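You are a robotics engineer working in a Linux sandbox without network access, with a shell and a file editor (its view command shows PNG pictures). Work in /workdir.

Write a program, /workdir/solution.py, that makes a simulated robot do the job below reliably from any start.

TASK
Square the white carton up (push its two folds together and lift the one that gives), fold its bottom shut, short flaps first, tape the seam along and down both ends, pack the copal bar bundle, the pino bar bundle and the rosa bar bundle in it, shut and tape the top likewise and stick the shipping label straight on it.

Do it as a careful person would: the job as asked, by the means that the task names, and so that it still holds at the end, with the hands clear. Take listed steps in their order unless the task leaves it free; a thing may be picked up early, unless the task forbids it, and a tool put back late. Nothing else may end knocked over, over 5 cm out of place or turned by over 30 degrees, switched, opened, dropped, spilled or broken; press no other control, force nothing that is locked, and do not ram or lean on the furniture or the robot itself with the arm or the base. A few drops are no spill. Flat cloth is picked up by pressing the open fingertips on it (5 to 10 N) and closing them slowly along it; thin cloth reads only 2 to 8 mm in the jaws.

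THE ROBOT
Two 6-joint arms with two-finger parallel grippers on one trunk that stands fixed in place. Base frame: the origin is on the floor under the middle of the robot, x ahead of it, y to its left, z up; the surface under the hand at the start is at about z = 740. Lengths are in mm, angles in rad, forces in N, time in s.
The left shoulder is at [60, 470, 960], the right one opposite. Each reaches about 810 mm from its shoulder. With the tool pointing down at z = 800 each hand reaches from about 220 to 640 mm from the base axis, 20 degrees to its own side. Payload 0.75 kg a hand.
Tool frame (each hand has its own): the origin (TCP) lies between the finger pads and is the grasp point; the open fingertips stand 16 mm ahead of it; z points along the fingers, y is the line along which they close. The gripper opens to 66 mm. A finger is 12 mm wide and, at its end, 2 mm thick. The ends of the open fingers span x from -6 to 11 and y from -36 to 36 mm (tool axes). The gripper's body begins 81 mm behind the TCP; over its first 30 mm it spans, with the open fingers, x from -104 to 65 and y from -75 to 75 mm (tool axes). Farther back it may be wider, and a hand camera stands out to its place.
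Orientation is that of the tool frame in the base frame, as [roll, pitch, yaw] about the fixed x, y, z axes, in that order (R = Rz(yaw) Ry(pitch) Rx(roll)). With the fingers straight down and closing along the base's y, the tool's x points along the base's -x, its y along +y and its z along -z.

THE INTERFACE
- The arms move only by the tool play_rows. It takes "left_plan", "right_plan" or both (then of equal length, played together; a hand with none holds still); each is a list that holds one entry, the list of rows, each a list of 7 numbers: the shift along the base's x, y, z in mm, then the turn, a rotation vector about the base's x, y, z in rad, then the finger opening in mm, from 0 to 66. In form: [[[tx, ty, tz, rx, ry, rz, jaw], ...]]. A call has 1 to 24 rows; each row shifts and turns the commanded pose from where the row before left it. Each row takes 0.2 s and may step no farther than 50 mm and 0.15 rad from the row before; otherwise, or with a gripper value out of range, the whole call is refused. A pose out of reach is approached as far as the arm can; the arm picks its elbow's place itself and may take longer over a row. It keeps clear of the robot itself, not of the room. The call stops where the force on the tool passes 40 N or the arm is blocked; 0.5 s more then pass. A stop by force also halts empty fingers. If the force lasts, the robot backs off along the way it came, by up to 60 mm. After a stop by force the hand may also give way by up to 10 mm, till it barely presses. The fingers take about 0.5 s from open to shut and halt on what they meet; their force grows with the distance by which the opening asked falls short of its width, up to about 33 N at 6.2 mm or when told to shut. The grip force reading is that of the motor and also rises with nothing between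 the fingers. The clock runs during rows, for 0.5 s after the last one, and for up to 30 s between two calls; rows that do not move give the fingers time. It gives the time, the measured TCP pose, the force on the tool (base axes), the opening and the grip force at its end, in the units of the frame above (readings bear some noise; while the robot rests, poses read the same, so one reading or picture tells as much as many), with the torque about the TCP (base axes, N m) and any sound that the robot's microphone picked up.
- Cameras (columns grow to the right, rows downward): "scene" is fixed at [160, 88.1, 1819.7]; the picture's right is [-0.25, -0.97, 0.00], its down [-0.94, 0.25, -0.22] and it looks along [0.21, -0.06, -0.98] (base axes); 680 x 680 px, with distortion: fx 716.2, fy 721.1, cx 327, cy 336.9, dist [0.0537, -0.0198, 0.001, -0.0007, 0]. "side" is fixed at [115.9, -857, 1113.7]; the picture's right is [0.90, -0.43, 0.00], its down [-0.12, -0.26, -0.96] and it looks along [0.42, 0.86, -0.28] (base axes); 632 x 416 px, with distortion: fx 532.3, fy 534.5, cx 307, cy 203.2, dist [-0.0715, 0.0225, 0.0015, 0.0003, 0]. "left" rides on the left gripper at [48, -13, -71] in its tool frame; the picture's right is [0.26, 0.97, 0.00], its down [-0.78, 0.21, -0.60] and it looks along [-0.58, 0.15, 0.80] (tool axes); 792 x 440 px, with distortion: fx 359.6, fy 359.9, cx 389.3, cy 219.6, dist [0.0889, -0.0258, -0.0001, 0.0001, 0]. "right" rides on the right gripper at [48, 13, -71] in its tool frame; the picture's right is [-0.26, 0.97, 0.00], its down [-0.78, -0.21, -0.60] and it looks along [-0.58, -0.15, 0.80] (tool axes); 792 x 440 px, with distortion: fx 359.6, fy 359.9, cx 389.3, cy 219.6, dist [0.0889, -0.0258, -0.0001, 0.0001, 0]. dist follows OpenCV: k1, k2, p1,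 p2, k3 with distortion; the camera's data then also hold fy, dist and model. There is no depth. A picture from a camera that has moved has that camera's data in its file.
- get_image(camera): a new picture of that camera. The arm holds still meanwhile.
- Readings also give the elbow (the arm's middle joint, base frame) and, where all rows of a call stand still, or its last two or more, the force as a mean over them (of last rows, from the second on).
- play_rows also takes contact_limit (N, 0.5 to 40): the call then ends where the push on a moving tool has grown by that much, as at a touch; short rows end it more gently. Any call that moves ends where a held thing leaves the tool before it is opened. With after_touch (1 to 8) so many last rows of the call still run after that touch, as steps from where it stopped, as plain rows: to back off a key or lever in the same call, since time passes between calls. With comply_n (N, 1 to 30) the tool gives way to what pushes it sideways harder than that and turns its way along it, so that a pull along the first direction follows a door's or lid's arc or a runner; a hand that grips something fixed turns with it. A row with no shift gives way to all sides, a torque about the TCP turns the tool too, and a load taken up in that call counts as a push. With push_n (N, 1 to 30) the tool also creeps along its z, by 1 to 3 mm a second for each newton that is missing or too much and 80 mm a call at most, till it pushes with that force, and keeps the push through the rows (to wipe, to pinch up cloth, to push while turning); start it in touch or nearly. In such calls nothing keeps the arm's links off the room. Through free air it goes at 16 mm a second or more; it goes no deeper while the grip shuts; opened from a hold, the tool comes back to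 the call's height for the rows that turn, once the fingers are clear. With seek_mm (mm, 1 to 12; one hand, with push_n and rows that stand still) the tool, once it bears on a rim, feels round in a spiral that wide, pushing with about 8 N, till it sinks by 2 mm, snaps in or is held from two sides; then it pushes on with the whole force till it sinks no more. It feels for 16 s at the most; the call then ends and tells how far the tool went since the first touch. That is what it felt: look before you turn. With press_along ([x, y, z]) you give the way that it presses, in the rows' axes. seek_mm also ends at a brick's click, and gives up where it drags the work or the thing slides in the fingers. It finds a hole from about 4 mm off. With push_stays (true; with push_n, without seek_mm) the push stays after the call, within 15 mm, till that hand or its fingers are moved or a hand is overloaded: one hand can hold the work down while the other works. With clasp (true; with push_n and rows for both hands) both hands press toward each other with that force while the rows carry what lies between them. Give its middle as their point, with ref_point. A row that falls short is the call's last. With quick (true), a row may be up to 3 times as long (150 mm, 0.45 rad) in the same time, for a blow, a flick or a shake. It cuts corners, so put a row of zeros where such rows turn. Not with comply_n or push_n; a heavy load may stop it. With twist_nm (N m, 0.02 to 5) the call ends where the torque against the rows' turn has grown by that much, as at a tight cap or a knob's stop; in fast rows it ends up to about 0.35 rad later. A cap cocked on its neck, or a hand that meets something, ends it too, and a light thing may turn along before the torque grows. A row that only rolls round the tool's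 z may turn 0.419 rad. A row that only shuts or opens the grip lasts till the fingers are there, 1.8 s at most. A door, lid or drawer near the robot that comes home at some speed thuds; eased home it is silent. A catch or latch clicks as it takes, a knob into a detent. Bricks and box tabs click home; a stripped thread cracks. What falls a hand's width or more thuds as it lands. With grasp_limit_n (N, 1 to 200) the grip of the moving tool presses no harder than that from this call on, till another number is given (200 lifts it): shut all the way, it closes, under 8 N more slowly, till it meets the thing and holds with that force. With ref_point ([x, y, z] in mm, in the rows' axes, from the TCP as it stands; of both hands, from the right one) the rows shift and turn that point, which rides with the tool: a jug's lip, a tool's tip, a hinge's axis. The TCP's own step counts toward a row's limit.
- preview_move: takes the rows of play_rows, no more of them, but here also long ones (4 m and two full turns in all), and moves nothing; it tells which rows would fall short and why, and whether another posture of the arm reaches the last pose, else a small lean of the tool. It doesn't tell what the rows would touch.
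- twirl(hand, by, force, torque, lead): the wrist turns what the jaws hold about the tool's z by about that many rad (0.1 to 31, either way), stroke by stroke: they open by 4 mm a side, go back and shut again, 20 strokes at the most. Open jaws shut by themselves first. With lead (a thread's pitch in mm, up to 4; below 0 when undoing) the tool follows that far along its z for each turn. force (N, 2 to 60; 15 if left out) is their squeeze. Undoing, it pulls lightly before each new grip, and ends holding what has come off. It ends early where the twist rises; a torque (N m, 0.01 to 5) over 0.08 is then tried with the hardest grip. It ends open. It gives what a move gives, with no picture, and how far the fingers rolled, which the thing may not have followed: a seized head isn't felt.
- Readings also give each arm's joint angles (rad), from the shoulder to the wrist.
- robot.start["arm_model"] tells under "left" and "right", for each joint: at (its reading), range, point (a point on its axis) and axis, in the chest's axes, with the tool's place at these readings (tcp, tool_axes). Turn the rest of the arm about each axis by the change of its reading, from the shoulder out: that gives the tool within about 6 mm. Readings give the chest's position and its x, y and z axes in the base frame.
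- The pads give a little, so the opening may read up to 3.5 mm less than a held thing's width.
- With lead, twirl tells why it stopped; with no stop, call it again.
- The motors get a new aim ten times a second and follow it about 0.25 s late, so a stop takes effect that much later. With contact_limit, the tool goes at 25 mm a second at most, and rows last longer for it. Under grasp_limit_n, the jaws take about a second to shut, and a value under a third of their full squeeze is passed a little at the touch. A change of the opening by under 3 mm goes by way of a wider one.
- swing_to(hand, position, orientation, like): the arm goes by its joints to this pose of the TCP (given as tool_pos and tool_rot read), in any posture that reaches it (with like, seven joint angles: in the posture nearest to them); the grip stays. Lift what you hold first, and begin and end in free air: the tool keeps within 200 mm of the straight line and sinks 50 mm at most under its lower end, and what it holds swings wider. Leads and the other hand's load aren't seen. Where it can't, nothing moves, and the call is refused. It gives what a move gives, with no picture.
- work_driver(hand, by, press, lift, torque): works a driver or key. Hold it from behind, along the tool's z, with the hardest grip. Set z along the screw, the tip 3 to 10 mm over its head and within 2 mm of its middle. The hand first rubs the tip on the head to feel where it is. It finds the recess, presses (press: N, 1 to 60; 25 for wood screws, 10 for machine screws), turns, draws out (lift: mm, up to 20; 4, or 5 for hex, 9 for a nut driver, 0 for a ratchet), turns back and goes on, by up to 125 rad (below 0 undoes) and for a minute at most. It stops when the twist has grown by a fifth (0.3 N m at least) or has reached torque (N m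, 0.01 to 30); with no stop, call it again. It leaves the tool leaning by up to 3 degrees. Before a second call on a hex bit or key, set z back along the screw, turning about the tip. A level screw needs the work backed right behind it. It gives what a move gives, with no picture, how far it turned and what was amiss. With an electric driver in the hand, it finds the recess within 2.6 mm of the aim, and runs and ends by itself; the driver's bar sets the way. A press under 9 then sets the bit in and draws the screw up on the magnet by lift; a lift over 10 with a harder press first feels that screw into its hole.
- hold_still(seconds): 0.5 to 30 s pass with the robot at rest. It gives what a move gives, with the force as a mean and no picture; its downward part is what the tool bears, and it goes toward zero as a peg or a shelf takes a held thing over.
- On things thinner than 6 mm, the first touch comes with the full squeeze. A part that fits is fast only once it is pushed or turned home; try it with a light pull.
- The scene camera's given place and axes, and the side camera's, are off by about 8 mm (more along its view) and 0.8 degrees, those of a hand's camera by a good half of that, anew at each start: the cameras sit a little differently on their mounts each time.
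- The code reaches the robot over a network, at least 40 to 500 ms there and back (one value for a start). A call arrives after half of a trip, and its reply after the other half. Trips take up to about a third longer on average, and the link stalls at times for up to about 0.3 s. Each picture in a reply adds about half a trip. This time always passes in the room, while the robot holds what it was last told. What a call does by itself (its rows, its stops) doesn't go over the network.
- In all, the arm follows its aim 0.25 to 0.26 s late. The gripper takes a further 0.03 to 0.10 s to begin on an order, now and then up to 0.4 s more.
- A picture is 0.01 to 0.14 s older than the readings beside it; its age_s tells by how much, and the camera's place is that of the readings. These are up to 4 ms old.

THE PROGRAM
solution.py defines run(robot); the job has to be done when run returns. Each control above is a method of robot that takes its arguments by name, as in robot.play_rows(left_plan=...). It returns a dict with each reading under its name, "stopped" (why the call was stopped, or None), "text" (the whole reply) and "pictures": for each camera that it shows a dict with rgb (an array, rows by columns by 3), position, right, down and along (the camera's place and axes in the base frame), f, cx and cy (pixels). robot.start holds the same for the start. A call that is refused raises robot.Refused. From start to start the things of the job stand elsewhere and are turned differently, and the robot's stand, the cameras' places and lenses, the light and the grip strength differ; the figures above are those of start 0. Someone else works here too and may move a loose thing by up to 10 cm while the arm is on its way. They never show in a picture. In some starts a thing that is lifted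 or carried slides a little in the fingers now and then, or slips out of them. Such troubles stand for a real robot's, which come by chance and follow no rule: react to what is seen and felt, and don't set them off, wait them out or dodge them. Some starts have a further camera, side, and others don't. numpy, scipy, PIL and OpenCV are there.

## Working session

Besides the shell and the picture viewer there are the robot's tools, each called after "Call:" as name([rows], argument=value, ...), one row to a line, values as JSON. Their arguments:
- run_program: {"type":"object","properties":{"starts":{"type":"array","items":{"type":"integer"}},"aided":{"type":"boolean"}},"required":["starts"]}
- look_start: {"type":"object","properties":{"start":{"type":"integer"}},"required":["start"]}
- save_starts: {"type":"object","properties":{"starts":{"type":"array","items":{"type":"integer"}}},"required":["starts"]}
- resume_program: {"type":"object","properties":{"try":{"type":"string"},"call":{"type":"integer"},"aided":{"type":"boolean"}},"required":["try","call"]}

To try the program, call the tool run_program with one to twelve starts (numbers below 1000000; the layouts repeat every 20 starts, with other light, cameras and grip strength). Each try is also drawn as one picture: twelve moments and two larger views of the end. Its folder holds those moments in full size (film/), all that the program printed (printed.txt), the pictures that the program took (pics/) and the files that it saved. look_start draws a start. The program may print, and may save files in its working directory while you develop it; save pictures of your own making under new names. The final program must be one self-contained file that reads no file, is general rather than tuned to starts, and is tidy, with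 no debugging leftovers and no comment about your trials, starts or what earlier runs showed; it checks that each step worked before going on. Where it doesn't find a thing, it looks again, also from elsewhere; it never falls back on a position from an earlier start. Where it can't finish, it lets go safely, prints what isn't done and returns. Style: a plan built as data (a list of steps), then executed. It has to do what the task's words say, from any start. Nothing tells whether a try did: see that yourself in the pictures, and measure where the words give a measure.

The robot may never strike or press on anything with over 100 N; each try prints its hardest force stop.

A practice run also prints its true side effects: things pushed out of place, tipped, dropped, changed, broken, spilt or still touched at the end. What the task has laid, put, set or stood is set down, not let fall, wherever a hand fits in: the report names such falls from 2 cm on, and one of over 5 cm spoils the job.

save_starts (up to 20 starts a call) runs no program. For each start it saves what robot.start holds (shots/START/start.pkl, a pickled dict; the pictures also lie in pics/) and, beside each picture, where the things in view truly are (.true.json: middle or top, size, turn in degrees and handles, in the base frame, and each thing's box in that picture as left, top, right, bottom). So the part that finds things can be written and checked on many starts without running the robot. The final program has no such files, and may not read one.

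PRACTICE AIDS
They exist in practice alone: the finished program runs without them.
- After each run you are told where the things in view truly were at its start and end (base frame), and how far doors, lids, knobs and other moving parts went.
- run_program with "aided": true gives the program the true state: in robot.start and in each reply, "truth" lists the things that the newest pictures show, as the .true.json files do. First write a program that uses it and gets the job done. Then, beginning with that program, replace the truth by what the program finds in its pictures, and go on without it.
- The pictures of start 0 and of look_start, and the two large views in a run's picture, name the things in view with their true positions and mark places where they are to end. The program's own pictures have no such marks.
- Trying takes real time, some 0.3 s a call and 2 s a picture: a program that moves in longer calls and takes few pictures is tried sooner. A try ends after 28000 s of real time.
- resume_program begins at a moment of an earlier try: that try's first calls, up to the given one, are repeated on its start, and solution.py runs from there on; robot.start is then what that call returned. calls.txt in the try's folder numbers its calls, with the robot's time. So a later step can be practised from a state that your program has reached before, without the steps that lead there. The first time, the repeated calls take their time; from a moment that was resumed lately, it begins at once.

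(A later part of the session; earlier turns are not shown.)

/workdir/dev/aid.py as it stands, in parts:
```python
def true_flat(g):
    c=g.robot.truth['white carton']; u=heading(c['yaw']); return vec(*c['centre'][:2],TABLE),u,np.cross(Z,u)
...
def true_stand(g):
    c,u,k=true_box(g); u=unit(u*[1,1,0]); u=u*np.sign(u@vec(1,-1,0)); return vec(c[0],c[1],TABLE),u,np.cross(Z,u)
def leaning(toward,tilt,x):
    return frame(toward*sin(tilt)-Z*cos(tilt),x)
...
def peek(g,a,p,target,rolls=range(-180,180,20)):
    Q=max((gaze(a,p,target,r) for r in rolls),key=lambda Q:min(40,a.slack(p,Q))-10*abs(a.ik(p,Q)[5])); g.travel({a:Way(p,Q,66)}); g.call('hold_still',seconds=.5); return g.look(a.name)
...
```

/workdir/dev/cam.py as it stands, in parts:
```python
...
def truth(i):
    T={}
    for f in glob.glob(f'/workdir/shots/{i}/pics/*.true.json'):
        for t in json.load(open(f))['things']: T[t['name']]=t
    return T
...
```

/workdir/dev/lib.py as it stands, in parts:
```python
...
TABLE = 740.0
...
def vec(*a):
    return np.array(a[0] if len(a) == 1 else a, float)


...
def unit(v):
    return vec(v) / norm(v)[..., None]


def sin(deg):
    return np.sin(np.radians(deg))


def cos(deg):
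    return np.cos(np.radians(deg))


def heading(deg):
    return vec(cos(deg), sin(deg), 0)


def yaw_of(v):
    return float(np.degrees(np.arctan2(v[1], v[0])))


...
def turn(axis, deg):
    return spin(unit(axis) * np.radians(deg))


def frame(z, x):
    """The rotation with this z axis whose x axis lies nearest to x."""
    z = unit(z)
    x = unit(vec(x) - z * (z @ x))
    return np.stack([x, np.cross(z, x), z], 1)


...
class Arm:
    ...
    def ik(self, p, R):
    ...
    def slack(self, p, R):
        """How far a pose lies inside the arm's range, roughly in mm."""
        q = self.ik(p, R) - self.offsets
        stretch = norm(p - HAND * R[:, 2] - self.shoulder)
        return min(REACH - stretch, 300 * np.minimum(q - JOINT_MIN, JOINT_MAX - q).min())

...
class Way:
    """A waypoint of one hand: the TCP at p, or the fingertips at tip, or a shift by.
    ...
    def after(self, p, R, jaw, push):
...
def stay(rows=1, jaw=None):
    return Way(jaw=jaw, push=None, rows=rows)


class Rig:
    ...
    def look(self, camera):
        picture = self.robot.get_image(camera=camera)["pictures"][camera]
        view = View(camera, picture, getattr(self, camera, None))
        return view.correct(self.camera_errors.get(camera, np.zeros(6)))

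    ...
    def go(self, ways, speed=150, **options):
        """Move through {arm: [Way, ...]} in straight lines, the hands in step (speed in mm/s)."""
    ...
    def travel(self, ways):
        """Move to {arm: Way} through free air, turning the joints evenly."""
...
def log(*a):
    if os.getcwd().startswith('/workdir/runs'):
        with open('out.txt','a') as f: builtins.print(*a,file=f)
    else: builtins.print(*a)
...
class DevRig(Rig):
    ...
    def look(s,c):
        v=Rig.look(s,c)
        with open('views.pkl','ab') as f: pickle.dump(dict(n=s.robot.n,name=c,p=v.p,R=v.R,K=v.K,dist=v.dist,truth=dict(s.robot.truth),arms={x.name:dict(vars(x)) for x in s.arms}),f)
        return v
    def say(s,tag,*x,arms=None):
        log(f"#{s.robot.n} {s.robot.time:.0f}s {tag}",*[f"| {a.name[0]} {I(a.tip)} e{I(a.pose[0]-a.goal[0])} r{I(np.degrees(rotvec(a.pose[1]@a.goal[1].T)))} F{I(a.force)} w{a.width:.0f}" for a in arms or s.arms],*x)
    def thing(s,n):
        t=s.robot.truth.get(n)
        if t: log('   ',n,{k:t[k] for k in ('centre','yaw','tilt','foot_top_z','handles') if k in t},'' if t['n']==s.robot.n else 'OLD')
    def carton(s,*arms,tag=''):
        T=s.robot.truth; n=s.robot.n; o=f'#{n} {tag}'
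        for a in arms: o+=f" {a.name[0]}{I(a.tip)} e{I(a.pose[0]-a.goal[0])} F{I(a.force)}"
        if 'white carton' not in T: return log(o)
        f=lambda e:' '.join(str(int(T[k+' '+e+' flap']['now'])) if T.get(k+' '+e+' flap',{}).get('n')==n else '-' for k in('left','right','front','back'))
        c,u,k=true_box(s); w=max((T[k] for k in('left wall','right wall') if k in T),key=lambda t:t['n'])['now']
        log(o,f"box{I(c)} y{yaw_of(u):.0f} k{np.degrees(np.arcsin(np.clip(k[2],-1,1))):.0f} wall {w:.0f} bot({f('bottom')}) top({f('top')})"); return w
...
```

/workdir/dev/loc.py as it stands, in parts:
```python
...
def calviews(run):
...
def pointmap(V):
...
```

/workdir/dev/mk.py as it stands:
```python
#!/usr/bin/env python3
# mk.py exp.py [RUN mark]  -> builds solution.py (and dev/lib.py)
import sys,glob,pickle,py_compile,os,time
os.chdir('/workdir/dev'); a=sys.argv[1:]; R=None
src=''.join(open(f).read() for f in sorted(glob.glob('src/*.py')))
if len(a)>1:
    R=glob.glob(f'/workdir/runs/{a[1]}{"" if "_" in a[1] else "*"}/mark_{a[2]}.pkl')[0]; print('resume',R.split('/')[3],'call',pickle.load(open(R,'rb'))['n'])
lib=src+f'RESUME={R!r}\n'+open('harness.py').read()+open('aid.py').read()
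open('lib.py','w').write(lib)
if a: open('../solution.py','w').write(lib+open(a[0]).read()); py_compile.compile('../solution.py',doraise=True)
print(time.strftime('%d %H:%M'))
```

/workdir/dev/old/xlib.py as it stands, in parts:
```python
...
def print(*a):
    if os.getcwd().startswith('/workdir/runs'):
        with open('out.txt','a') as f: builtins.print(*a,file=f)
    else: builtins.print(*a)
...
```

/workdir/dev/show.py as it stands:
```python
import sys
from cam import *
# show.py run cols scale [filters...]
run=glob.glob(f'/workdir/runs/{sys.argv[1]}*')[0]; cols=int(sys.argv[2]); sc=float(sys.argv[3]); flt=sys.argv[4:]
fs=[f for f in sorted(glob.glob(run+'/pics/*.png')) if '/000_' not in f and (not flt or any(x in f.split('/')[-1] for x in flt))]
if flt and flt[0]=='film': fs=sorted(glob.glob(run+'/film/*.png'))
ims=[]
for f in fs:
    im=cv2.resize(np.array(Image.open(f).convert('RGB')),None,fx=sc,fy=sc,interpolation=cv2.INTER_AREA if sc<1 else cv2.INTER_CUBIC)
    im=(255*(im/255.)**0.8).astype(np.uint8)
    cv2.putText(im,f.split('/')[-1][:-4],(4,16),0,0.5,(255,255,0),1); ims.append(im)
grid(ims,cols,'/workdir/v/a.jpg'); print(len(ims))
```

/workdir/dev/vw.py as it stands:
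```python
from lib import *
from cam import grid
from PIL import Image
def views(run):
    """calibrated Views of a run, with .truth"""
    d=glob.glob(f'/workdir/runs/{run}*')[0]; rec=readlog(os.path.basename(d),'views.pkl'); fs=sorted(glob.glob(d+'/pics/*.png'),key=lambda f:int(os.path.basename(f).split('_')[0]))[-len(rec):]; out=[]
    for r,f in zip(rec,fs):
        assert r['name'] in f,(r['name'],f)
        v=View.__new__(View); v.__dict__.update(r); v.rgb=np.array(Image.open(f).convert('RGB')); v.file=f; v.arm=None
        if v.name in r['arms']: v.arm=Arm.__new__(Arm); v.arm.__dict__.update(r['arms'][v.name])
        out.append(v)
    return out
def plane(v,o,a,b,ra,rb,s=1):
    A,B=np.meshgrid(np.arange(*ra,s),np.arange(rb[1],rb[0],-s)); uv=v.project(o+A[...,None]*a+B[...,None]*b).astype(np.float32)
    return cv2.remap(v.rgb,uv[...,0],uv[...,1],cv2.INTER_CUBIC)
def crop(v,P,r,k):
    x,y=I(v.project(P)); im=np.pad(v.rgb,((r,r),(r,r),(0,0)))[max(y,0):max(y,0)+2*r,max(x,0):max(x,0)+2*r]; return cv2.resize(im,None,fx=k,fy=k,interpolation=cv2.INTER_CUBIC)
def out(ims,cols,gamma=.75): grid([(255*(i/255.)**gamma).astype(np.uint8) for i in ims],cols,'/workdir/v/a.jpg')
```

Call:
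resume_program(try="031_start4", call=142, aided=true)

```text
start 4: the program ran to its end; ended at 371 s after 38 calls; force stops 0; side effects: none; picture: runs/044_start4/film.png
truly, at the start (base frame, mm): white carton middle [377.0, -93.0, 742.0], turned -88.0 degrees; copal bar bundle middle [352.0, 61.0, 753.0], turned -81.0 degrees; white carton inside top [335.0, -95.0, 808.0], turned -88.0 degrees; pino bar bundle middle [299.0, 151.0, 753.0], turned -110.0 degrees; rosa bar bundle middle [296.0, 290.0, 753.0], turned 119.0 degrees; shipping label middle [471.0, 183.0, 815.0], turned -72.0 degrees; label feeder middle [507.0, 195.0, 777.0], turned -72.0 degrees; white carton left bottom flap middle [298.0, -56.0, 748.0], turned to 0.0 degrees (shut 90.0, open 0.0); white carton front bottom flap middle [296.0, -96.0, 742.0], turned to 0.0 degrees (shut 90.0, open 0.0); white carton left wall middle [376.0, -53.0, 748.0], turned to 2.0 degrees (shut 90.0, open 0.0); white carton left top flap middle [453.0, -50.0, 748.0], turned to 0.0 degrees (shut 90.0, open 0.0); white carton back bottom flap middle [302.0, -226.0, 750.0], turned to 0.0 degrees (shut 90.0, open 0.0); white carton front top flap middle [459.0, -90.0, 742.0], turned to 0.0 degrees (shut 90.0, open 0.0); white carton back wall middle [383.0, -223.0, 750.0], turned to 178.0 degrees (shut 90.0, open 0.0); white carton right bottom flap middle [307.0, -266.0, 744.0], turned to -0.0 degrees (shut 90.0, open 0.0); white carton right wall middle [384.0, -263.0, 744.0], turned to 2.0 degrees (shut 90.0, open 0.0)
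truly, at the end (base frame, mm): white carton middle [403.0, -80.0, 854.0], turned 144.0 degrees; copal bar bundle middle [352.0, 61.0, 753.0], turned -81.0 degrees; white carton inside top [364.0, -134.0, 896.0], turned 144.0 degrees; pino bar bundle middle [299.0, 151.0, 753.0], turned -110.0 degrees; rosa bar bundle middle [296.0, 290.0, 753.0], turned 119.0 degrees; shipping label middle [471.0, 183.0, 815.0], turned -72.0 degrees; white carton left wall middle [449.0, -197.0, 854.0], turned to 89.5 degrees (shut 90.0, open 0.0); white carton right bottom flap middle [304.0, -90.0, 898.0], turned to 90.0 degrees (shut 90.0, open 0.0); white carton left bottom flap middle [423.0, -177.0, 897.0], turned to 91.5 degrees (shut 90.0, open 0.0); white carton right wall middle [277.0, -71.0, 854.0], turned to 89.5 degrees (shut 90.0, open 0.0); red tape gun middle [464.0, -477.0, 769.0], turned -13.0 degrees; white carton back bottom flap middle [343.0, -161.0, 902.0], turned to 90.2 degrees (shut 90.0, open 0.0); white carton back wall middle [323.0, -187.0, 854.0], turned to 90.5 degrees (shut 90.0, open 0.0); white carton left top flap middle [449.0, -197.0, 777.0], turned to 0.0 degrees (shut 90.0, open 0.0); white carton front bottom flap middle [384.0, -107.0, 902.0], turned to 90.3 degrees (shut 90.0, open 0.0); white carton right top flap middle [277.0, -71.0, 777.0], turned to -0.0 degrees (shut 90.0, open 0.0)
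truly, parts that move: white carton left bottom flap turns from 90 (shut) to 0 (open) degrees: 0 at the start, 0 to 91.6 on the way, 91.5 at the end; white carton front bottom flap turns from 90 (shut) to 0 (open) degrees: 0 at the start, 0 to 90.4 on the way, 90.3 at the end; white carton left wall turns from 90 (shut) to 0 (open) degrees: 2 at the start, 2 to 89.5 on the way, 89.5 at the end; white carton left top flap turns from 90 (shut) to 0 (open) degrees: 0 at the start, 0 to 0 on the way, 0 at the end; white carton back bottom flap turns from 90 (shut) to 0 (open) degrees: 0 at the start, 0 to 90.4 on the way, 90.2 at the end; white carton front top flap turns from 90 (shut) to 0 (open) degrees: 0 at the start, -1.7 to 0 on the way, -0.7 at the end; white carton back wall turns from 90 (shut) to 0 (open) degrees: 178 at the start, 90.5 to 178 on the way, 90.5 at the end; white carton right bottom flap turns from 90 (shut) to 0 (open) degrees: -0 at the start, -0 to 90 on the way, 90 at the end
```

```bash
cd /workdir/dev; ./o 044 | tail -n +6; python3 -c "
from vw import *
o=vec(374,-138,740);u=heading(-36);n=heading(54)
out([plane(v,o+u*108.6*s,n,Z,(-80,80),(0,180),.5) for r in ('040','043','044') for v,s in zip(views(r)[-2:],(-1,1))],6)"
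```

```text
grip [25.2 -4.3 -13.2] 54
 heard rip,rip
#153 [-107 -10 -18 7 3] roller[-110 1 -11] true[-122 1 -16] w22.0 F[-1 -4 -6] box[1 0]
 heard rip
#154 [-90 11 -18 3 -6] roller[-86 1 13] true[-87 0 11] w21.7 F[-5 3 3] box[1 0]
 heard rip
#155 [-50 11 -12 3 -6] roller[-43 2 13] true[-44 1 11] w21.7 F[-3 4 4] box[1 0]
 heard rip,rip,rip
#157 [90 11 30 2 -6] roller[88 3 15] true[85 2 13] w21.7 F[-2 -4 1] box[2 1]
 heard rip
#158 [125 -3 52 0 -2] roller[129 0 -9] true[125 -3 -12] w21.7 F[-4 -4 -6] box[2 1]
 heard rip
#159 [113 -9 54 -7 0] roller[118 2 -17] true[123 -2 -27] w22.1 F[7 0 0] box[2 1]
 heard rip
#160 [113 -25 54 -7 -2] roller[117 2 -32] true[122 -2 -43] w22.1 F[6 0 -1] box[2 1]
#161 [113 -42 54 -7 -2] roller[117 2 -49] true[121 -1 -60] w22.1 F[5 1 -1] box[2 1]
#162 [120 -42 35 -3 0] roller[120 -1 -45] true[128 -3 -53] w22.1 F[4 4 -4] box[2 1]
#163 [124 -42 26 -3 0] roller[124 0 -44] true[133 -2 -51] w22.1 F[3 4 -2] box[2 1]
#164 [128 -42 17 -3 0] roller[131 0 -42] true[141 -1 -47] w22.1 F[3 4 -1] box[2 1]
#165 [150 -40 20 0 0] roller[152 0 -43] true[162 -2 -48] w22.1 F[-2 -3 -7] box[2 1]
#166 [170 0 10 0 0] roller[172 0 -1] true[182 -2 -4] w22.1 F[0 1 -7] box[2 1]
 heard snap
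#167 [185 60 5 0 0] roller[188 0 57] true[197 -2 55] w22.1 F[-2 -4 -7] box[2 1]
#168 [170 50 5 0 0] roller[172 -1 47] true[181 -2 45] w22.1 F[-2 -4 -8] box[2 1]
 red tape gun {'centre': [474.5,-481.0,769.0],'yaw': -12.0,'tilt': 0,'foot_top_z': [740.0,799.0],'handles': [[379.5,-478.0,769.0]]} 
#172 r[404 -481 747] e[0 3 0] F[0 -2 6] box[374 -138 854] y144 k-90 wall 90 bot(91 90 90 90) top(- 0 0 -)
 red tape gun {'centre': [474.5,-481.0,769.0],'yaw': -13.0,'tilt': 0,'foot_top_z': [740.0,798.0],'handles': [[379.5,-478.0,769.0]]} 
== back call 173 t=353 real=121
```

View /workdir/v/a.jpg

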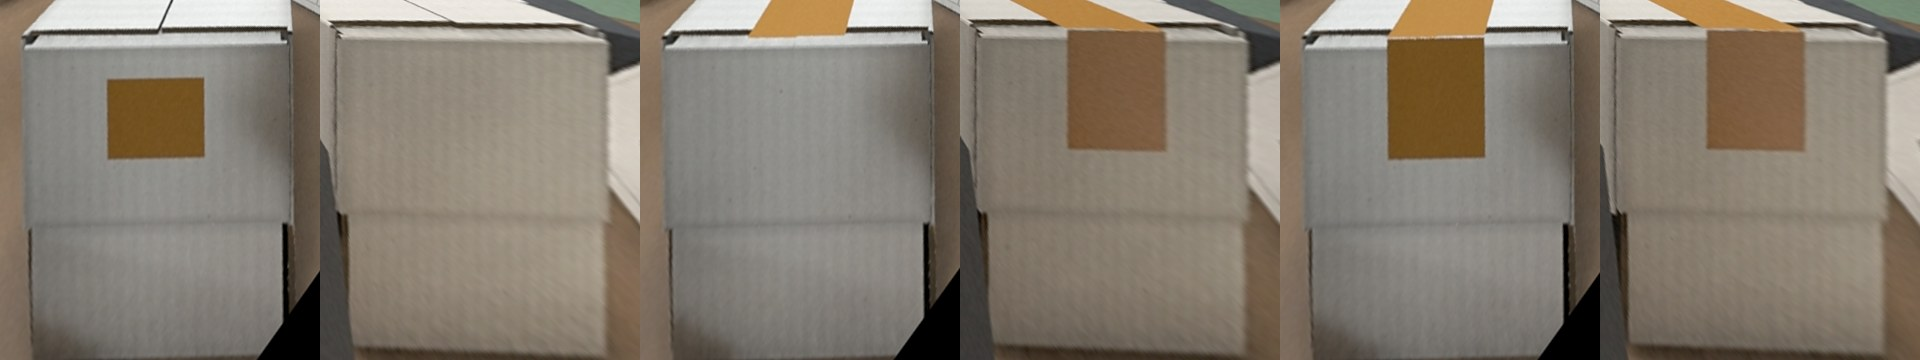

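```bash
cd /workdir/dev
cat > /tmp/a.py <<'E'
import sys; sys.path.insert(0,'/workdir/dev')
from loc import *
V,m=calviews('020_start4'); M=pointmap(V); P=np.concatenate([m[0] for m in M]); P=P[(P[:,2]>780)&(P[:,2]<1000)&(P[:,0]>540)&(P[:,0]<800)&(P[:,1]<100)&(P[:,1]>-400)]
for _ in range(4):
    c=P.mean(0); N=np.linalg.svd(P-c,full_matrices=False)[2][2]; r=abs((P-c)@N); P=P[r<3*np.median(r)]
N*=np.sign(N[2]); a=unit(np.cross(Z,N)); b=np.cross(N,a); print(c,N)
ims=[plane(v,c,a,b,(-240,240),(-220,180),.5) for v in V]
sc=[cv2.Laplacian(i[:,:,1],cv2.CV_32F)[400:].std()*(i.sum(2)>0).mean()**4 for i in ims]; k=np.argsort(sc)[::-1]
out([ims[i] for i in k[:2]],2,1)
E
python3 /tmp/a.py
```

```text
[616.1 -92.2 881.2] [-0.9 -0.1  0.5]
```

View /workdir/v/a.jpg

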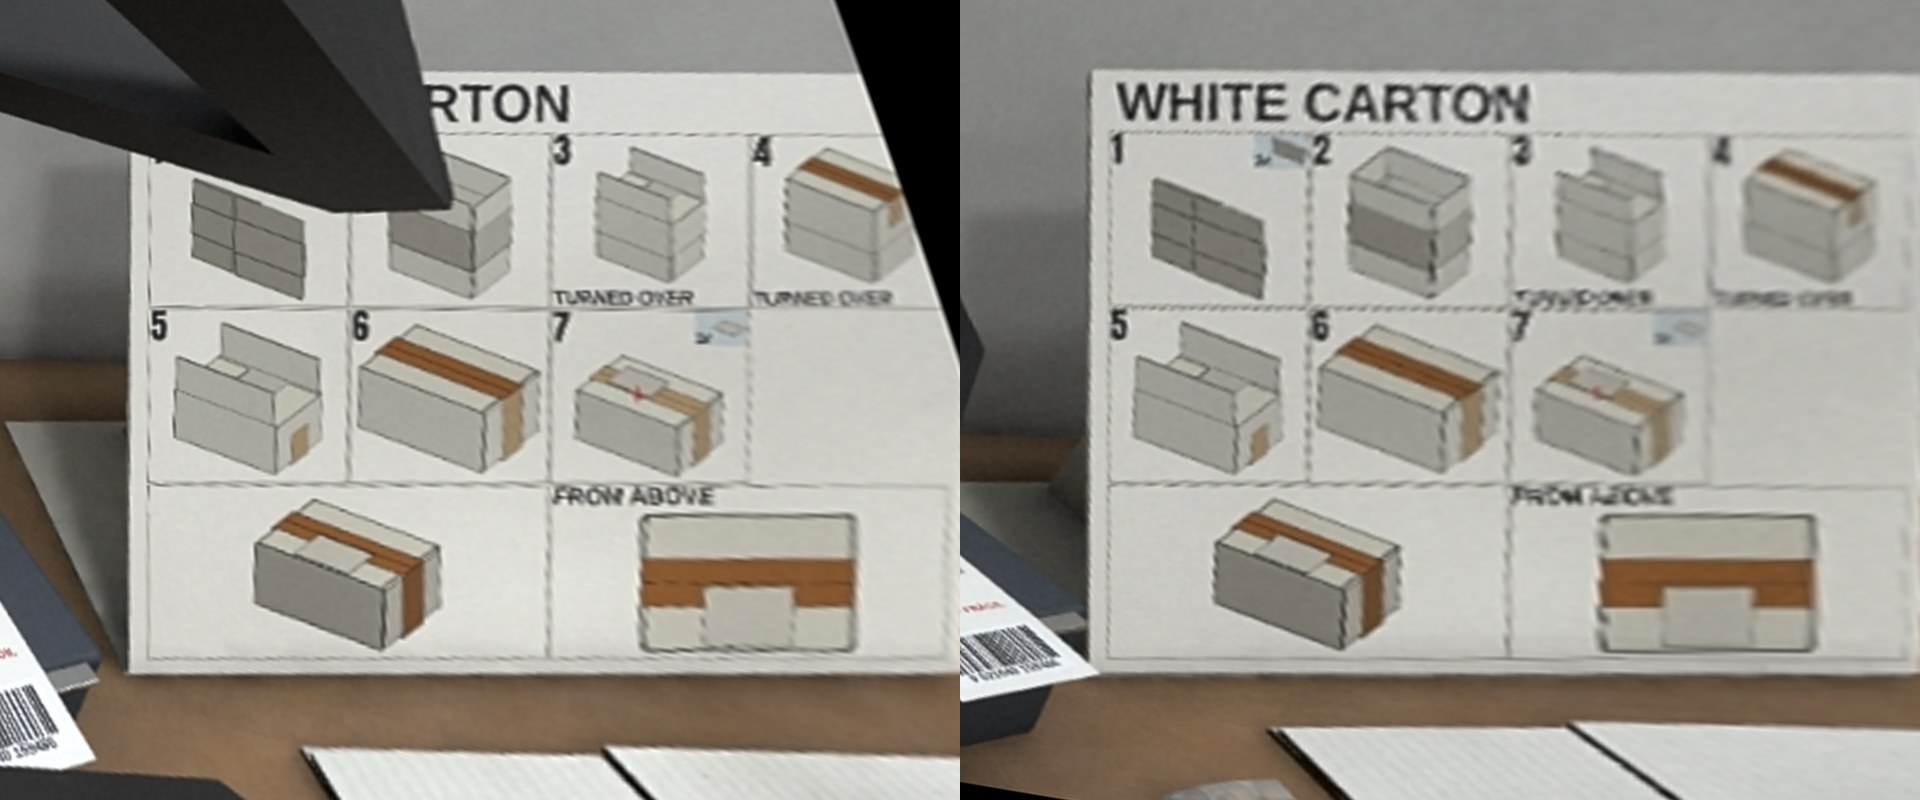

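```bash
cd /workdir/dev; cat >> aid.py <<'E'
def x_clasp(g,o0,y0,o1,y1,roll,half0,half1,t=45,f=12,mid=0):
    """half0/half1: half height before/after; roll about u"""
    L,R=g.arms
    def at(a,s,gap=0,push=0,lift=0,up=0,**k):
        u=heading(y0+(y1-y0)*s); th=abs(roll)*s; c=o0+(o1-o0)*s+Z*(half0*cos(th)+half1*sin(th)+lift)
        d=turn(u,roll*(s-.5)+mid)@-Z; m=u*a.side
        return Way(tip=c-m*(108.6+6*cos(t)+gap)+Z*up,R=frame(m*sin(t)+d*cos(t),d),jaw=60,push=m*push,**k)
    both=lambda *ks,**o:g.go({a:[at(a,*k) for k in ks] for a in g.arms},**o)
    g.travel({a:at(a,0,25,up=half0+30) for a in g.arms})
    both((0,14)); both((0,0),(0,-1,f/2),(0,-1,f),(0,-1,f),speed=30); g.carton(L,R)
    both((0,-1,f,6),*[(s,-1,f,8) for s in np.arange(1,6)/10],speed=110); g.carton(L,R)
    both(*[(s,-1,f,8) for s in np.arange(6,11)/10],(1,-1,f,3),(1,-1,f,0),(1,-1,f,0),speed=110); g.carton(L,R)
    both((1,0,0),(1,6),(1,14),(1,25,0,0,half1+30)); g.carton()
def x_label_pick(g,tilt=25):
    L=g.left; t=g.robot.truth['shipping label']; c=vec(t['centre']); h=heading(t['yaw']+90); P=c-h*31
    Q=max((leaning(h,90-tilt,np.cross(Z,h)*s) for s in(1,-1)),key=lambda Q:-abs(L.ik(P,Q)[5])); log(t)
    g.travel({L:Way(tip=P-h*35+Z*80,R=Q,jaw=26)}); g.go({L:[Way(tip=P-h*30),Way(tip=P,rows=4),stay()]}); g.look('left')
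    g.go({L:[stay(4,jaw=0)]}); g.say('shut',arms=[L]); g.thing('shipping label'); g.look('left')
    g.go({L:[Way(by=Z*15-h*5)]},speed=30); g.say('up',arms=[L]); g.thing('shipping label'); g.look('side')
    g.go({L:[Way(by=Z*40-h*30)]},speed=40); g.say('up',arms=[L]); g.thing('shipping label'); g.look('side'); g.look('left'); return h,Q
E
cat > e45.py <<'E'
def experiment(job,g,L,R):
    h,Q=x_label_pick(g); P=L.tip
    peek(g,R,P+vec(-30,-230,60),P+h*30)
    g.go({L:[Way(R=turn(np.cross(Z,h),-25)@Q),stay(3)]}); g.look('right'); g.thing('shipping label')
    g.go({L:[Way(R=turn(np.cross(Z,h),15)@Q),stay(3)]}); g.look('right'); g.thing('shipping label')
    g.go({L:[stay(8,jaw=30)]}); g.look('right'); g.thing('shipping label'); g.look('left')
    o,u,v=true_flat(g); S=vec(375,-140,TABLE)
    x_clasp(g,o,yaw_of(u),S,-44,-90,68.6,113)
    x_clasp(g,true_stand(g)[0],-44,S,-70,90,113,68.6)
    x_clasp(g,true_stand(g)[0],-70,S,-44,90,68.6,113)
E
./mk.py e45.py 026 square; ST=375,-140,-37 python3 dry.py 4 2>&1| grep -i "slack\|time\|err" | cut -c1-150
```

```text
resume 026_start4 call 112
23 00:53
SLACK -11 left [328.1 -15.8 871.2] [1.09, 0.45, 1.85, -1.37, 0.06, 1.0] both=lambda *ks,**o:g.go({a:[at(a,*k) for k in ks] for a in g.arms},**o)
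SLACK -15 right [ 374.  -254.9  850.4] [0.24, 0.24, 2.41, 1.72, 0.74, 3.04] both=lambda *ks,**o:g.go({a:[at(a,*k) for k in ks] for a in g.arms},**o)
SLACK -80 right [ 469.1 -219.8  869. ] [0.37, 1.31, 0.3, 0.68, 2.39, -1.37] both=lambda *ks,**o:g.go({a:[at(a,*k) for k in ks] for a in g.arms},**o)
SLACK -134 right [ 487.9 -237.9 1004. ] [0.33, 1.1, 0.3, 0.84, 2.57, -1.18] both=lambda *ks,**o:g.go({a:[at(a,*k) for k in ks] for a in g.arms},**o)
SLACK -137 right [ 446.9 -251.9 1004. ] [0.33, 1.08, 0.3, 0.86, 2.58, -1.16] g.travel({a:at(a,0,25,up=half0+30) for a in g.arms})
SLACK -126 right [ 453.5 -247.6  975.4] [0.33, 1.13, 0.3, 0.8, 2.54, -1.22] both=lambda *ks,**o:g.go({a:[at(a,*k) for k in ks] for a in g.arms},**o)
SLACK -80 right [ 476.6 -227.   861. ] [0.35, 1.32, 0.3, 0.66, 2.39, -1.4] both=lambda *ks,**o:g.go({a:[at(a,*k) for k in ks] for a in g.arms},**o)
SLACK 5 left [301.6 -41.1 890.6] [1.1, 0.43, 1.79, 0.71, 0.11, -0.35] both=lambda *ks,**o:g.go({a:[at(a,*k) for k in ks] for a in g.arms},**o)
SLACK -79 right [ 469.1 -219.8  867. ] [0.37, 1.31, 0.3, 0.68, 2.39, -1.37] both=lambda *ks,**o:g.go({a:[at(a,*k) for k in ks] for a in g.arms},**o)
SLACK -17 right [ 416.2 -256.3  842.6] [0.15, 0.42, 2.15, 1.43, 0.92, 3.05] both=lambda *ks,**o:g.go({a:[at(a,*k) for k in ks] for a in g.arms},**o)
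SLACK -11 right [ 418.5 -282.9  915.2] [0.06, 0.2, 2.23, 1.43, 0.97, 3.03] both=lambda *ks,**o:g.go({a:[at(a,*k) for k in ks] for a in g.arms},**o)
SLACK -21 right [ 458.  -231.3  869. ] [0.16, 0.6, 1.73, 1.16, 1.24, 3.06] both=lambda *ks,**o:g.go({a:[at(a,*k) for k in ks] for a in g.arms},**o)
SLACK -39 right [ 470.4 -243.3  889.6] [0.13, 0.58, 1.68, 1.12, 1.29, 3.12] both=lambda *ks,**o:g.go({a:[at(a,*k) for k in ks] for a in g.arms},**o)
time 82
```

```bash
cd /workdir/dev; python3 - <<'E'
s=open('aid.py').read()
a=s.index("def x_clasp"); b=s.index("    both=lambda")
s=s[:a]+'''def x_clasp(g,o0,y0,o1,y1,roll,half0,half1,f=12,pivot=None):
    L,R=g.arms; O={}
    def at(a,s,gap=0,push=0,lift=0,up=0,o=None):
        t,mid,sg=o or O[a]
        u=heading(y0+(y1-y0)*s); th=abs(roll)*s; c=o0+(o1-o0)*s+Z*(half0*cos(th)+half1*sin(th)+lift)
        d=turn(u,roll*(s-.5)*(a is not pivot)+mid)@-Z; m=u*a.side
        return Way(tip=c-m*(108.6+6*cos(t)+gap)+Z*up,R=frame(m*sin(t)+d*cos(t),d*sg),jaw=0 if a is pivot else 60,push=m*push)
    for a in g.arms:
        sc=lambda o:min(15,*[a.slack(*at(a,*k,o=o).after(0,0,0,0)[:2]) for k in [(s,) for s in np.arange(11)/10]+[(0,25,0,0,half0+30),(1,25,0,0,half1+30)]])-abs(o[0]-45)/10-abs(o[1])/10+o[2]
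        O[a]=max(itertools.product((25,35,45,55,65),(-30,-20,-10,0,10,20,30),(1,-1)),key=sc); log(a.name,O[a],round(sc(O[a])))
'''+s[b:]
open('aid.py','w').write(s)
s=open('e45.py').read()
s=s[:s.index("    x_clasp")]+'''    x_clasp(g,o,yaw_of(u),S,-75,-90,68.6,113,pivot=L)
    x_clasp(g,true_stand(g)[0],-75,S,-80,90,113,68.6,pivot=R)
    x_clasp(g,true_stand(g)[0],-80,S,-44,90,68.6,113,pivot=L)
'''
open('e45.py','w').write(s)
E
./mk.py e45.py 026 square; ST=375,-140,-37 python3 dry.py 4 2>&1| grep -i "slack\|time\|err\|^left\|^right" | cut -c1-150
```

```text
resume 026_start4 call 112
23 00:53
left (45, 0, 1) 16
right (35, 10, 1) 14
SLACK -40 right [ 367.1 -255.1  865.3] [0.38, 0.08, 2.48, 1.83, 0.45, 3.13] both=lambda *ks,**o:g.go({a:[at(a,*k) for k in ks] for a in g.arms},**o)
left (35, 0, 1) 15
right (45, 0, 1) 16
left (35, 0, 1) 15
right (45, -10, 1) 15
time 72
```

```bash
cd /workdir/dev; python3 - <<'E'
s=open('aid.py').read()
s=s.replace("min(15,*[a.slack(*at(a,*k,o=o).after(0,0,0,0)[:2]) for k in [(s,) for s in np.arange(11)/10]+[(0,25,0,0,half0+30),(1,25,0,0,half1+30)]])","room(a,[at(a,*k,o=o) for k in [(0,25,0,0,half0+30)]+[(s,) for s in np.arange(11)/10]+[(1,25,0,0,half1+30)]])")
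s+='''def room(a,ways):
    P=[w.after(0,0,0,0)[:2] for w in ways]; q=vec([a.ik(*p) for p in P])
    return min(15,*[a.slack(*p) for p in P],50*(1.2-np.abs(np.diff(q,axis=0)).max()))
'''
open('aid.py','w').write(s)
E
./mk.py e45.py 026 square; ST=375,-140,-37 python3 dry.py 4 2>&1| grep -i "slack\|time\|err\|^left\|^right" | cut -c1-150
```

```text
resume 026_start4 call 112
23 00:53
left (45, 0, 1) 16
right (45, 0, -1) 14
left (35, 0, 1) 15
right (45, 0, 1) 16
left (35, 0, 1) 15
right (45, -10, 1) 15
time 76
```

Call:
resume_program(try="026_start4", call=112, aided=true)

```text
start 4: the program ran to its end; ended at 222 s after 22 calls; force stops 1, the hardest at 54 N; side effects: order label is still touched; order carton back is still touched; picture: runs/045_start4/film.png
truly, at the start (base frame, mm): white carton middle [377.0, -93.0, 742.0], turned -88.0 degrees; copal bar bundle middle [352.0, 61.0, 753.0], turned -81.0 degrees; white carton inside top [335.0, -95.0, 808.0], turned -88.0 degrees; pino bar bundle middle [299.0, 151.0, 753.0], turned -110.0 degrees; rosa bar bundle middle [296.0, 290.0, 753.0], turned 119.0 degrees; shipping label middle [471.0, 183.0, 815.0], turned -72.0 degrees; label feeder middle [507.0, 195.0, 777.0], turned -72.0 degrees; white carton left bottom flap middle [298.0, -56.0, 748.0], turned to 0.0 degrees (shut 90.0, open 0.0); white carton front bottom flap middle [296.0, -96.0, 742.0], turned to 0.0 degrees (shut 90.0, open 0.0); white carton left wall middle [376.0, -53.0, 748.0], turned to 2.0 degrees (shut 90.0, open 0.0); white carton left top flap middle [453.0, -50.0, 748.0], turned to 0.0 degrees (shut 90.0, open 0.0); white carton back bottom flap middle [302.0, -226.0, 750.0], turned to 0.0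 degrees (shut 90.0, open 0.0); white carton front top flap middle [459.0, -90.0, 742.0], turned to 0.0 degrees (shut 90.0, open 0.0); white carton back wall middle [383.0, -223.0, 750.0], turned to 178.0 degrees (shut 90.0, open 0.0); white carton right bottom flap middle [307.0, -266.0, 744.0], turned to -0.0 degrees (shut 90.0, open 0.0); white carton right wall middle [384.0, -263.0, 744.0], turned to 2.0 degrees (shut 90.0, open 0.0)
truly, at the end (base frame, mm): white carton middle [348.0, -293.0, 742.0], turned -104.0 degrees; copal bar bundle middle [352.0, 61.0, 753.0], turned -81.0 degrees; white carton inside top [307.0, -283.0, 808.0], turned -104.0 degrees; pino bar bundle middle [299.0, 151.0, 753.0], turned -110.0 degrees; rosa bar bundle middle [296.0, 290.0, 753.0], turned 119.0 degrees; shipping label middle [361.0, -51.0, 844.0], turned -94.0 degrees; white carton back wall middle [353.0, -270.0, 873.0], turned to 79.5 degrees (shut 90.0, open 0.0); white carton back bottom flap middle [274.0, -250.0, 873.0], turned to 0.0 degrees (shut 90.0, open 0.0); white carton back top flap middle [432.0, -289.0, 874.0], turned to 0.0 degrees (shut 90.0, open 0.0); white carton right wall middle [325.0, -385.0, 808.0], turned to 100.5 degrees (shut 90.0, open 0.0); white carton right bottom flap middle [250.0, -366.0, 808.0], turned to -0.0 degrees (shut 90.0, open 0.0); white carton right top flap middle [400.0, -404.0, 808.0], turned to -0.0 degrees (shut 90.0, open 0.0); white carton left wall middle [377.0, -178.0, 808.0], turned to 100.5 degrees (shut 90.0, open 0.0); white carton left bottom flap middle [301.0, -159.0, 807.0], turned to -0.0 degrees (shut 90.0, open 0.0); white carton left top flap middle [452.0, -196.0, 808.0], turned to -0.0 degrees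 (shut 90.0, open 0.0); white carton front bottom flap middle [269.0, -273.0, 742.0], turned to 0.4 degrees (shut 90.0, open 0.0)
truly, parts that move: white carton left bottom flap turns from 90 (shut) to 0 (open) degrees: 0 at the start, 0 to 0 on the way, -0 at the end; white carton front bottom flap turns from 90 (shut) to 0 (open) degrees: 0 at the start, 0 to 0.4 on the way, 0.4 at the end; white carton left wall turns from 90 (shut) to 0 (open) degrees: 2 at the start, 2 to 135.1 on the way, 100.5 at the end; white carton left top flap turns from 90 (shut) to 0 (open) degrees: 0 at the start, 0 to 0 on the way, -0 at the end; white carton back bottom flap turns from 90 (shut) to 0 (open) degrees: 0 at the start, 0 to 0 on the way, 0 at the end; white carton front top flap turns from 90 (shut) to 0 (open) degrees: 0 at the start, 0 to 0.3 on the way, 0.3 at the end; white carton back wall turns from 90 (shut) to 0 (open) degrees: 178 at the start, 45 to 178 on the way, 79.5 at the end; white carton right bottom flap turns from 90 (shut) to 0 (open) degrees: -0 at the start, -0 to -0 on the way, -0 at the end
```

```bash
cd /workdir/dev; ./o 045 | sed 's/bot(.*//'; python3 show.py 045 4 .55
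```

```text
00:55
--- 045_start4
{'name': 'shipping label','centre': [471.0,183.0,815.0],'size': [60.0,90.0,0.0],'yaw': -72.0,'tilt': 0,'foot_top_z': [814.0,816.0],'n': 112}
#116 196s shut | l [443 172 819] e[1 -1 3] r[1 0 0] F[-10 6 11] w2
 shipping label {'centre': [482.5,179.0,818.0],'yaw': -72.0,'tilt': 0,'foot_top_z': [815.0,821.0]} 
#118 198s up | l [438 173 832] e[1 1 2] r[0 0 0] F[2 -2 -2] w0
 shipping label {'centre': [476.5,179.0,825.0],'yaw': -72.0,'tilt': 11,'foot_top_z': [815.0,835.0]} 
#120 201s up | l [408 165 870] e[0 2 0] r[0 0 0] F[2 -1 -2] w0
 shipping label {'centre': [442.5,170.0,850.0],'yaw': -72.0,'tilt': 33,'foot_top_z': [826.0,873.0]} 
 shipping label {'centre': [449.5,169.0,873.0],'yaw': -72.0,'tilt': 9,'foot_top_z': [867.0,878.0]} 
 shipping label {'centre': [438.5,165.0,845.0],'yaw': -72.0,'tilt': 42,'foot_top_z': [815.0,875.0]} 
 shipping label {'centre': [432.5,163.0,839.0],'yaw': -72.0,'tilt': 32,'foot_top_z': [815.0,864.0]} 
left (45,0,1) 16
right (45,0,-1) 14
#134 222s | l [371 -27 865] e[0 11 57] r[1 1 0] F[0 -1 -2] w0 | r [358 -285 903] e[4 4 93] r[5 -1 0] F[1 1 5] w59 {'stopped': 'stopped in row 3 (right hand): the force on the tool passed its limit at 54 N (the readings a
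EXC Trouble('a move was cut short (stopped in row 3 (right hand): the force on the tool passed its limit at 54 N (the readings are from after the stop); the commanded pose is now the measured one)') ['experiment:x_clasp(
#134 222s FAIL | l [371 -27 865] e[0 0 0] r[0 0 0] F[0 -1 -2] w0 | r [358 -285 903] e[0 0 0] r[0 0 0] F[1 1 5] w59
#134 box[362 -284 808] y-104 k0 wall 101 
10
```

View /workdir/v/a.jpg

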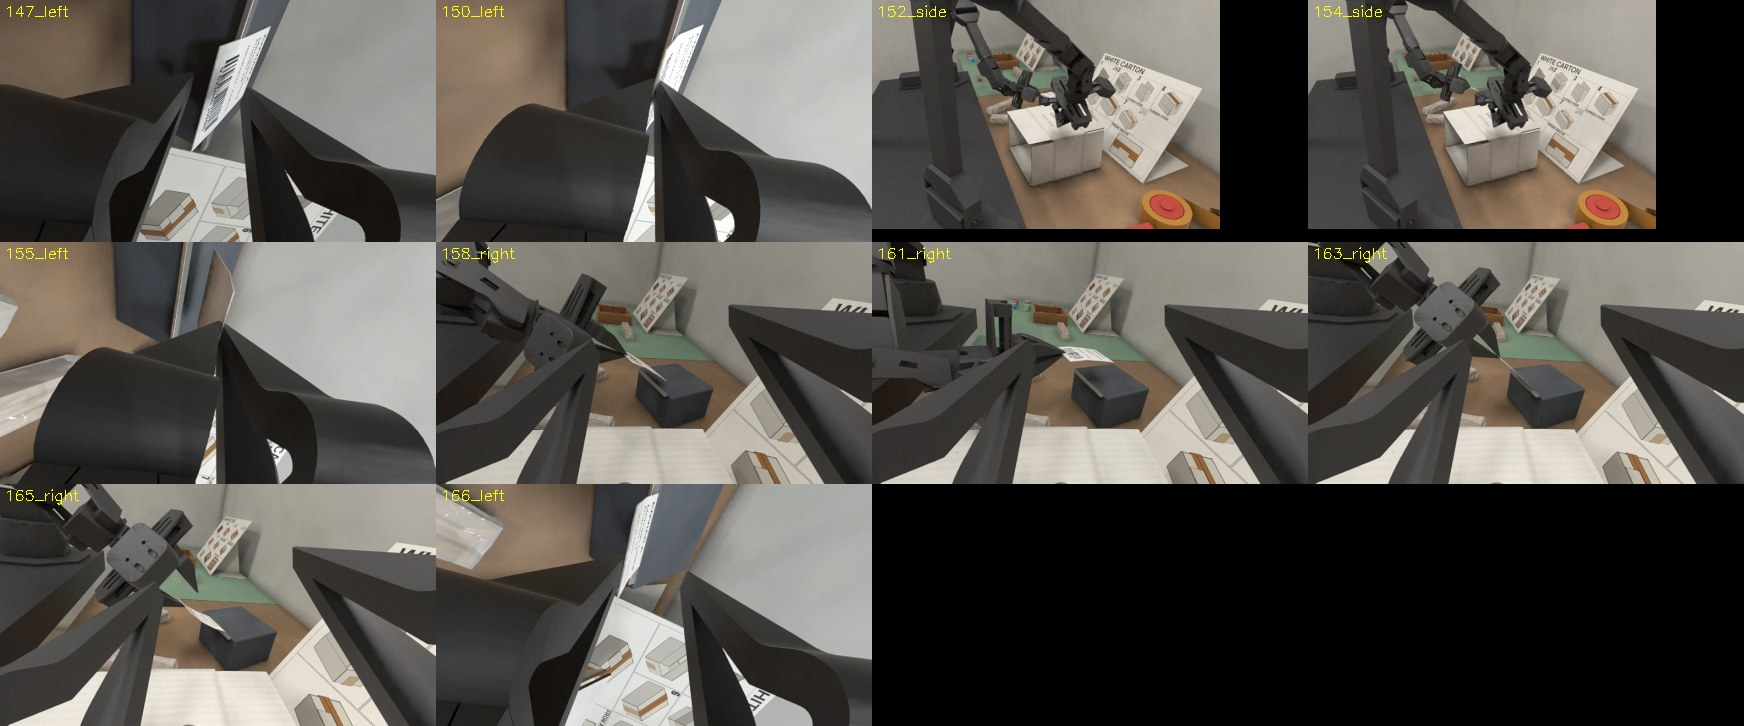

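```bash
cd /workdir/dev; python3 - <<'E'
s=open('e45.py').read()
s="def experiment(job,g,L,R):\n    g.go({L:[Way(by=Z*60)],R:[Way(by=Z*90)]})\n"+s[s.index("    o,u,v=true_flat"):]
open('e46.py','w').write(s)
E
./mk.py e46.py 026 square
```

```text
resume 026_start4 call 112
23 00:55
```

Call:
resume_program(try="026_start4", call=112, aided=true)

```text
start 4: the program ran to its end; ended at 242 s after 20 calls; force stops 0; side effects: none; picture: runs/046_start4/film.png
truly, at the start (base frame, mm): white carton middle [377.0, -93.0, 742.0], turned -88.0 degrees; copal bar bundle middle [352.0, 61.0, 753.0], turned -81.0 degrees; white carton inside top [335.0, -95.0, 808.0], turned -88.0 degrees; pino bar bundle middle [299.0, 151.0, 753.0], turned -110.0 degrees; rosa bar bundle middle [296.0, 290.0, 753.0], turned 119.0 degrees; shipping label middle [471.0, 183.0, 815.0], turned -72.0 degrees; label feeder middle [507.0, 195.0, 777.0], turned -72.0 degrees; white carton left bottom flap middle [298.0, -56.0, 748.0], turned to 0.0 degrees (shut 90.0, open 0.0); white carton front bottom flap middle [296.0, -96.0, 742.0], turned to 0.0 degrees (shut 90.0, open 0.0); white carton left wall middle [376.0, -53.0, 748.0], turned to 2.0 degrees (shut 90.0, open 0.0); white carton left top flap middle [453.0, -50.0, 748.0], turned to 0.0 degrees (shut 90.0, open 0.0); white carton back bottom flap middle [302.0, -226.0, 750.0], turned to 0.0 degrees (shut 90.0, open 0.0); white carton front top flap middle [459.0, -90.0, 742.0], turned to 0.0 degrees (shut 90.0, open 0.0); white carton back wall middle [383.0, -223.0, 750.0], turned to 178.0 degrees (shut 90.0, open 0.0); white carton right bottom flap middle [307.0, -266.0, 744.0], turned to -0.0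 degrees (shut 90.0, open 0.0); white carton right wall middle [384.0, -263.0, 744.0], turned to 2.0 degrees (shut 90.0, open 0.0)
truly, at the end (base frame, mm): white carton middle [332.0, 25.0, 756.0], turned -83.0 degrees; copal bar bundle middle [347.0, 126.0, 753.0], turned -86.0 degrees; white carton inside top [292.0, 11.0, 822.0], turned -83.0 degrees; pino bar bundle middle [299.0, 172.0, 753.0], turned -96.0 degrees; rosa bar bundle middle [296.0, 290.0, 753.0], turned 119.0 degrees; shipping label middle [471.0, 183.0, 815.0], turned -72.0 degrees; white carton back bottom flap middle [264.0, -88.0, 837.0], turned to 0.0 degrees (shut 90.0, open 0.0); white carton back wall middle [345.0, -79.0, 837.0], turned to 135.6 degrees (shut 90.0, open 0.0); white carton left bottom flap middle [249.0, 69.0, 812.0], turned to 0.0 degrees (shut 90.0, open 0.0); white carton left wall middle [326.0, 78.0, 812.0], turned to 44.4 degrees (shut 90.0, open 0.0); white carton back top flap middle [426.0, -69.0, 837.0], turned to 0.2 degrees (shut 90.0, open 0.0); white carton right bottom flap middle [274.0, -140.0, 781.0], turned to -0.0 degrees (shut 90.0, open 0.0); white carton right top flap middle [428.0, -122.0, 781.0], turned to -0.0 degrees (shut 90.0, open 0.0); white carton front bottom flap middle [251.0, 16.0, 756.0], turned to 0.2 degrees (shut 90.0, open 0.0); leaflet middle [627.0, -122.0, 873.0], turned -86.0 degrees; white carton right wall middle [351.0, -131.0, 781.0], turned to 44.4 degrees (shut 90.0, open 0.0)
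truly, parts that move: white carton left bottom flap turns from 90 (shut) to 0 (open) degrees: 0 at the start, 0 to 0 on the way, 0 at the end; white carton front bottom flap turns from 90 (shut) to 0 (open) degrees: 0 at the start, 0 to 0.2 on the way, 0.2 at the end; white carton left wall turns from 90 (shut) to 0 (open) degrees: 2 at the start, 2 to 92.1 on the way, 44.4 at the end; white carton left top flap turns from 90 (shut) to 0 (open) degrees: 0 at the start, 0 to 0 on the way, 0 at the end; white carton back bottom flap turns from 90 (shut) to 0 (open) degrees: 0 at the start, 0 to 0 on the way, 0 at the end; white carton front top flap turns from 90 (shut) to 0 (open) degrees: 0 at the start, 0 to 1.5 on the way, 1.1 at the end; white carton back wall turns from 90 (shut) to 0 (open) degrees: 178 at the start, 87.9 to 178 on the way, 135.6 at the end; white carton right bottom flap turns from 90 (shut) to 0 (open) degrees: -0 at the start, -0 to -0 on the way, -0 at the end
```

```bash
cd /workdir/dev; ./o 046 | sed 's/bot(.*//'
```

```text
00:57
--- 046_start4
left (45,0,1) 16
right (45,0,-1) 14
#116 l[369 -23 811] e[4 0 2] F[-2 14 2] r[374 -246 807] e[0 0 -1] F[-3 -13 3] box[371 -135 809] y-88 k-0 wall 90 
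#117 l[357 -25 876] e[1 2 -1] F[2 5 -2] r[388 -246 877] e[-1 2 0] F[-2 -9 0] box[370 -136 871] y-82 k-20 wall 92 
#118 l[344 -34 854] e[-2 -2 1] F[0 1 1] r[399 -238 855] e[-5 11 2] F[-3 -2 1] box[369 -137 859] y-70 k-18 wall 61 
#119 box[367 -130 806] y-71 k0 wall 75 
left (35,0,1) 15
right (45,0,1) 16
#123 l[341 -22 855] e[3 -1 2] F[-3 9 2] r[393 -233 853] e[-3 5 0] F[4 -6 -1] box[359 -129 817] y-82 k-0 wall 85 
#124 l[344 -29 884] e[-3 -4 7] F[3 -2 -1] r[390 -234 879] e[-4 11 3] F[0 0 2] box[360 -121 807] y-86 k-0 wall 78 
#125 l[351 -36 815] e[-4 -6 6] F[-2 3 2] r[390 -240 811] e[-4 10 2] F[1 0 1] box[360 -52 740] y-86 k-0 wall 26 
#126 box[362 -53 740] y-86 k-0 wall 53 
left (35,0,1) 15
right (45,-10,1) 15
#129 l[343 50 814] e[0 -8 6] F[-1 2 1] r[378 -151 813] e[-4 13 4] F[-3 -3 2] box[344 21 740] y-84 k-0 wall 22 
#130 l[321 -2 885] e[5 -4 8] F[-2 2 0] r[413 -182 880] e[-8 13 3] F[4 2 -2] box[342 21 740] y-83 k-0 wall 44 
#131 l[304 -60 857] e[9 2 3] F[1 -1 1] r[447 -205 854] e[-8 13 1] F[0 0 1] box[342 21 740] y-83 k-0 wall 44 
#132 box[342 21 740] y-83 k-0 wall 44 
```

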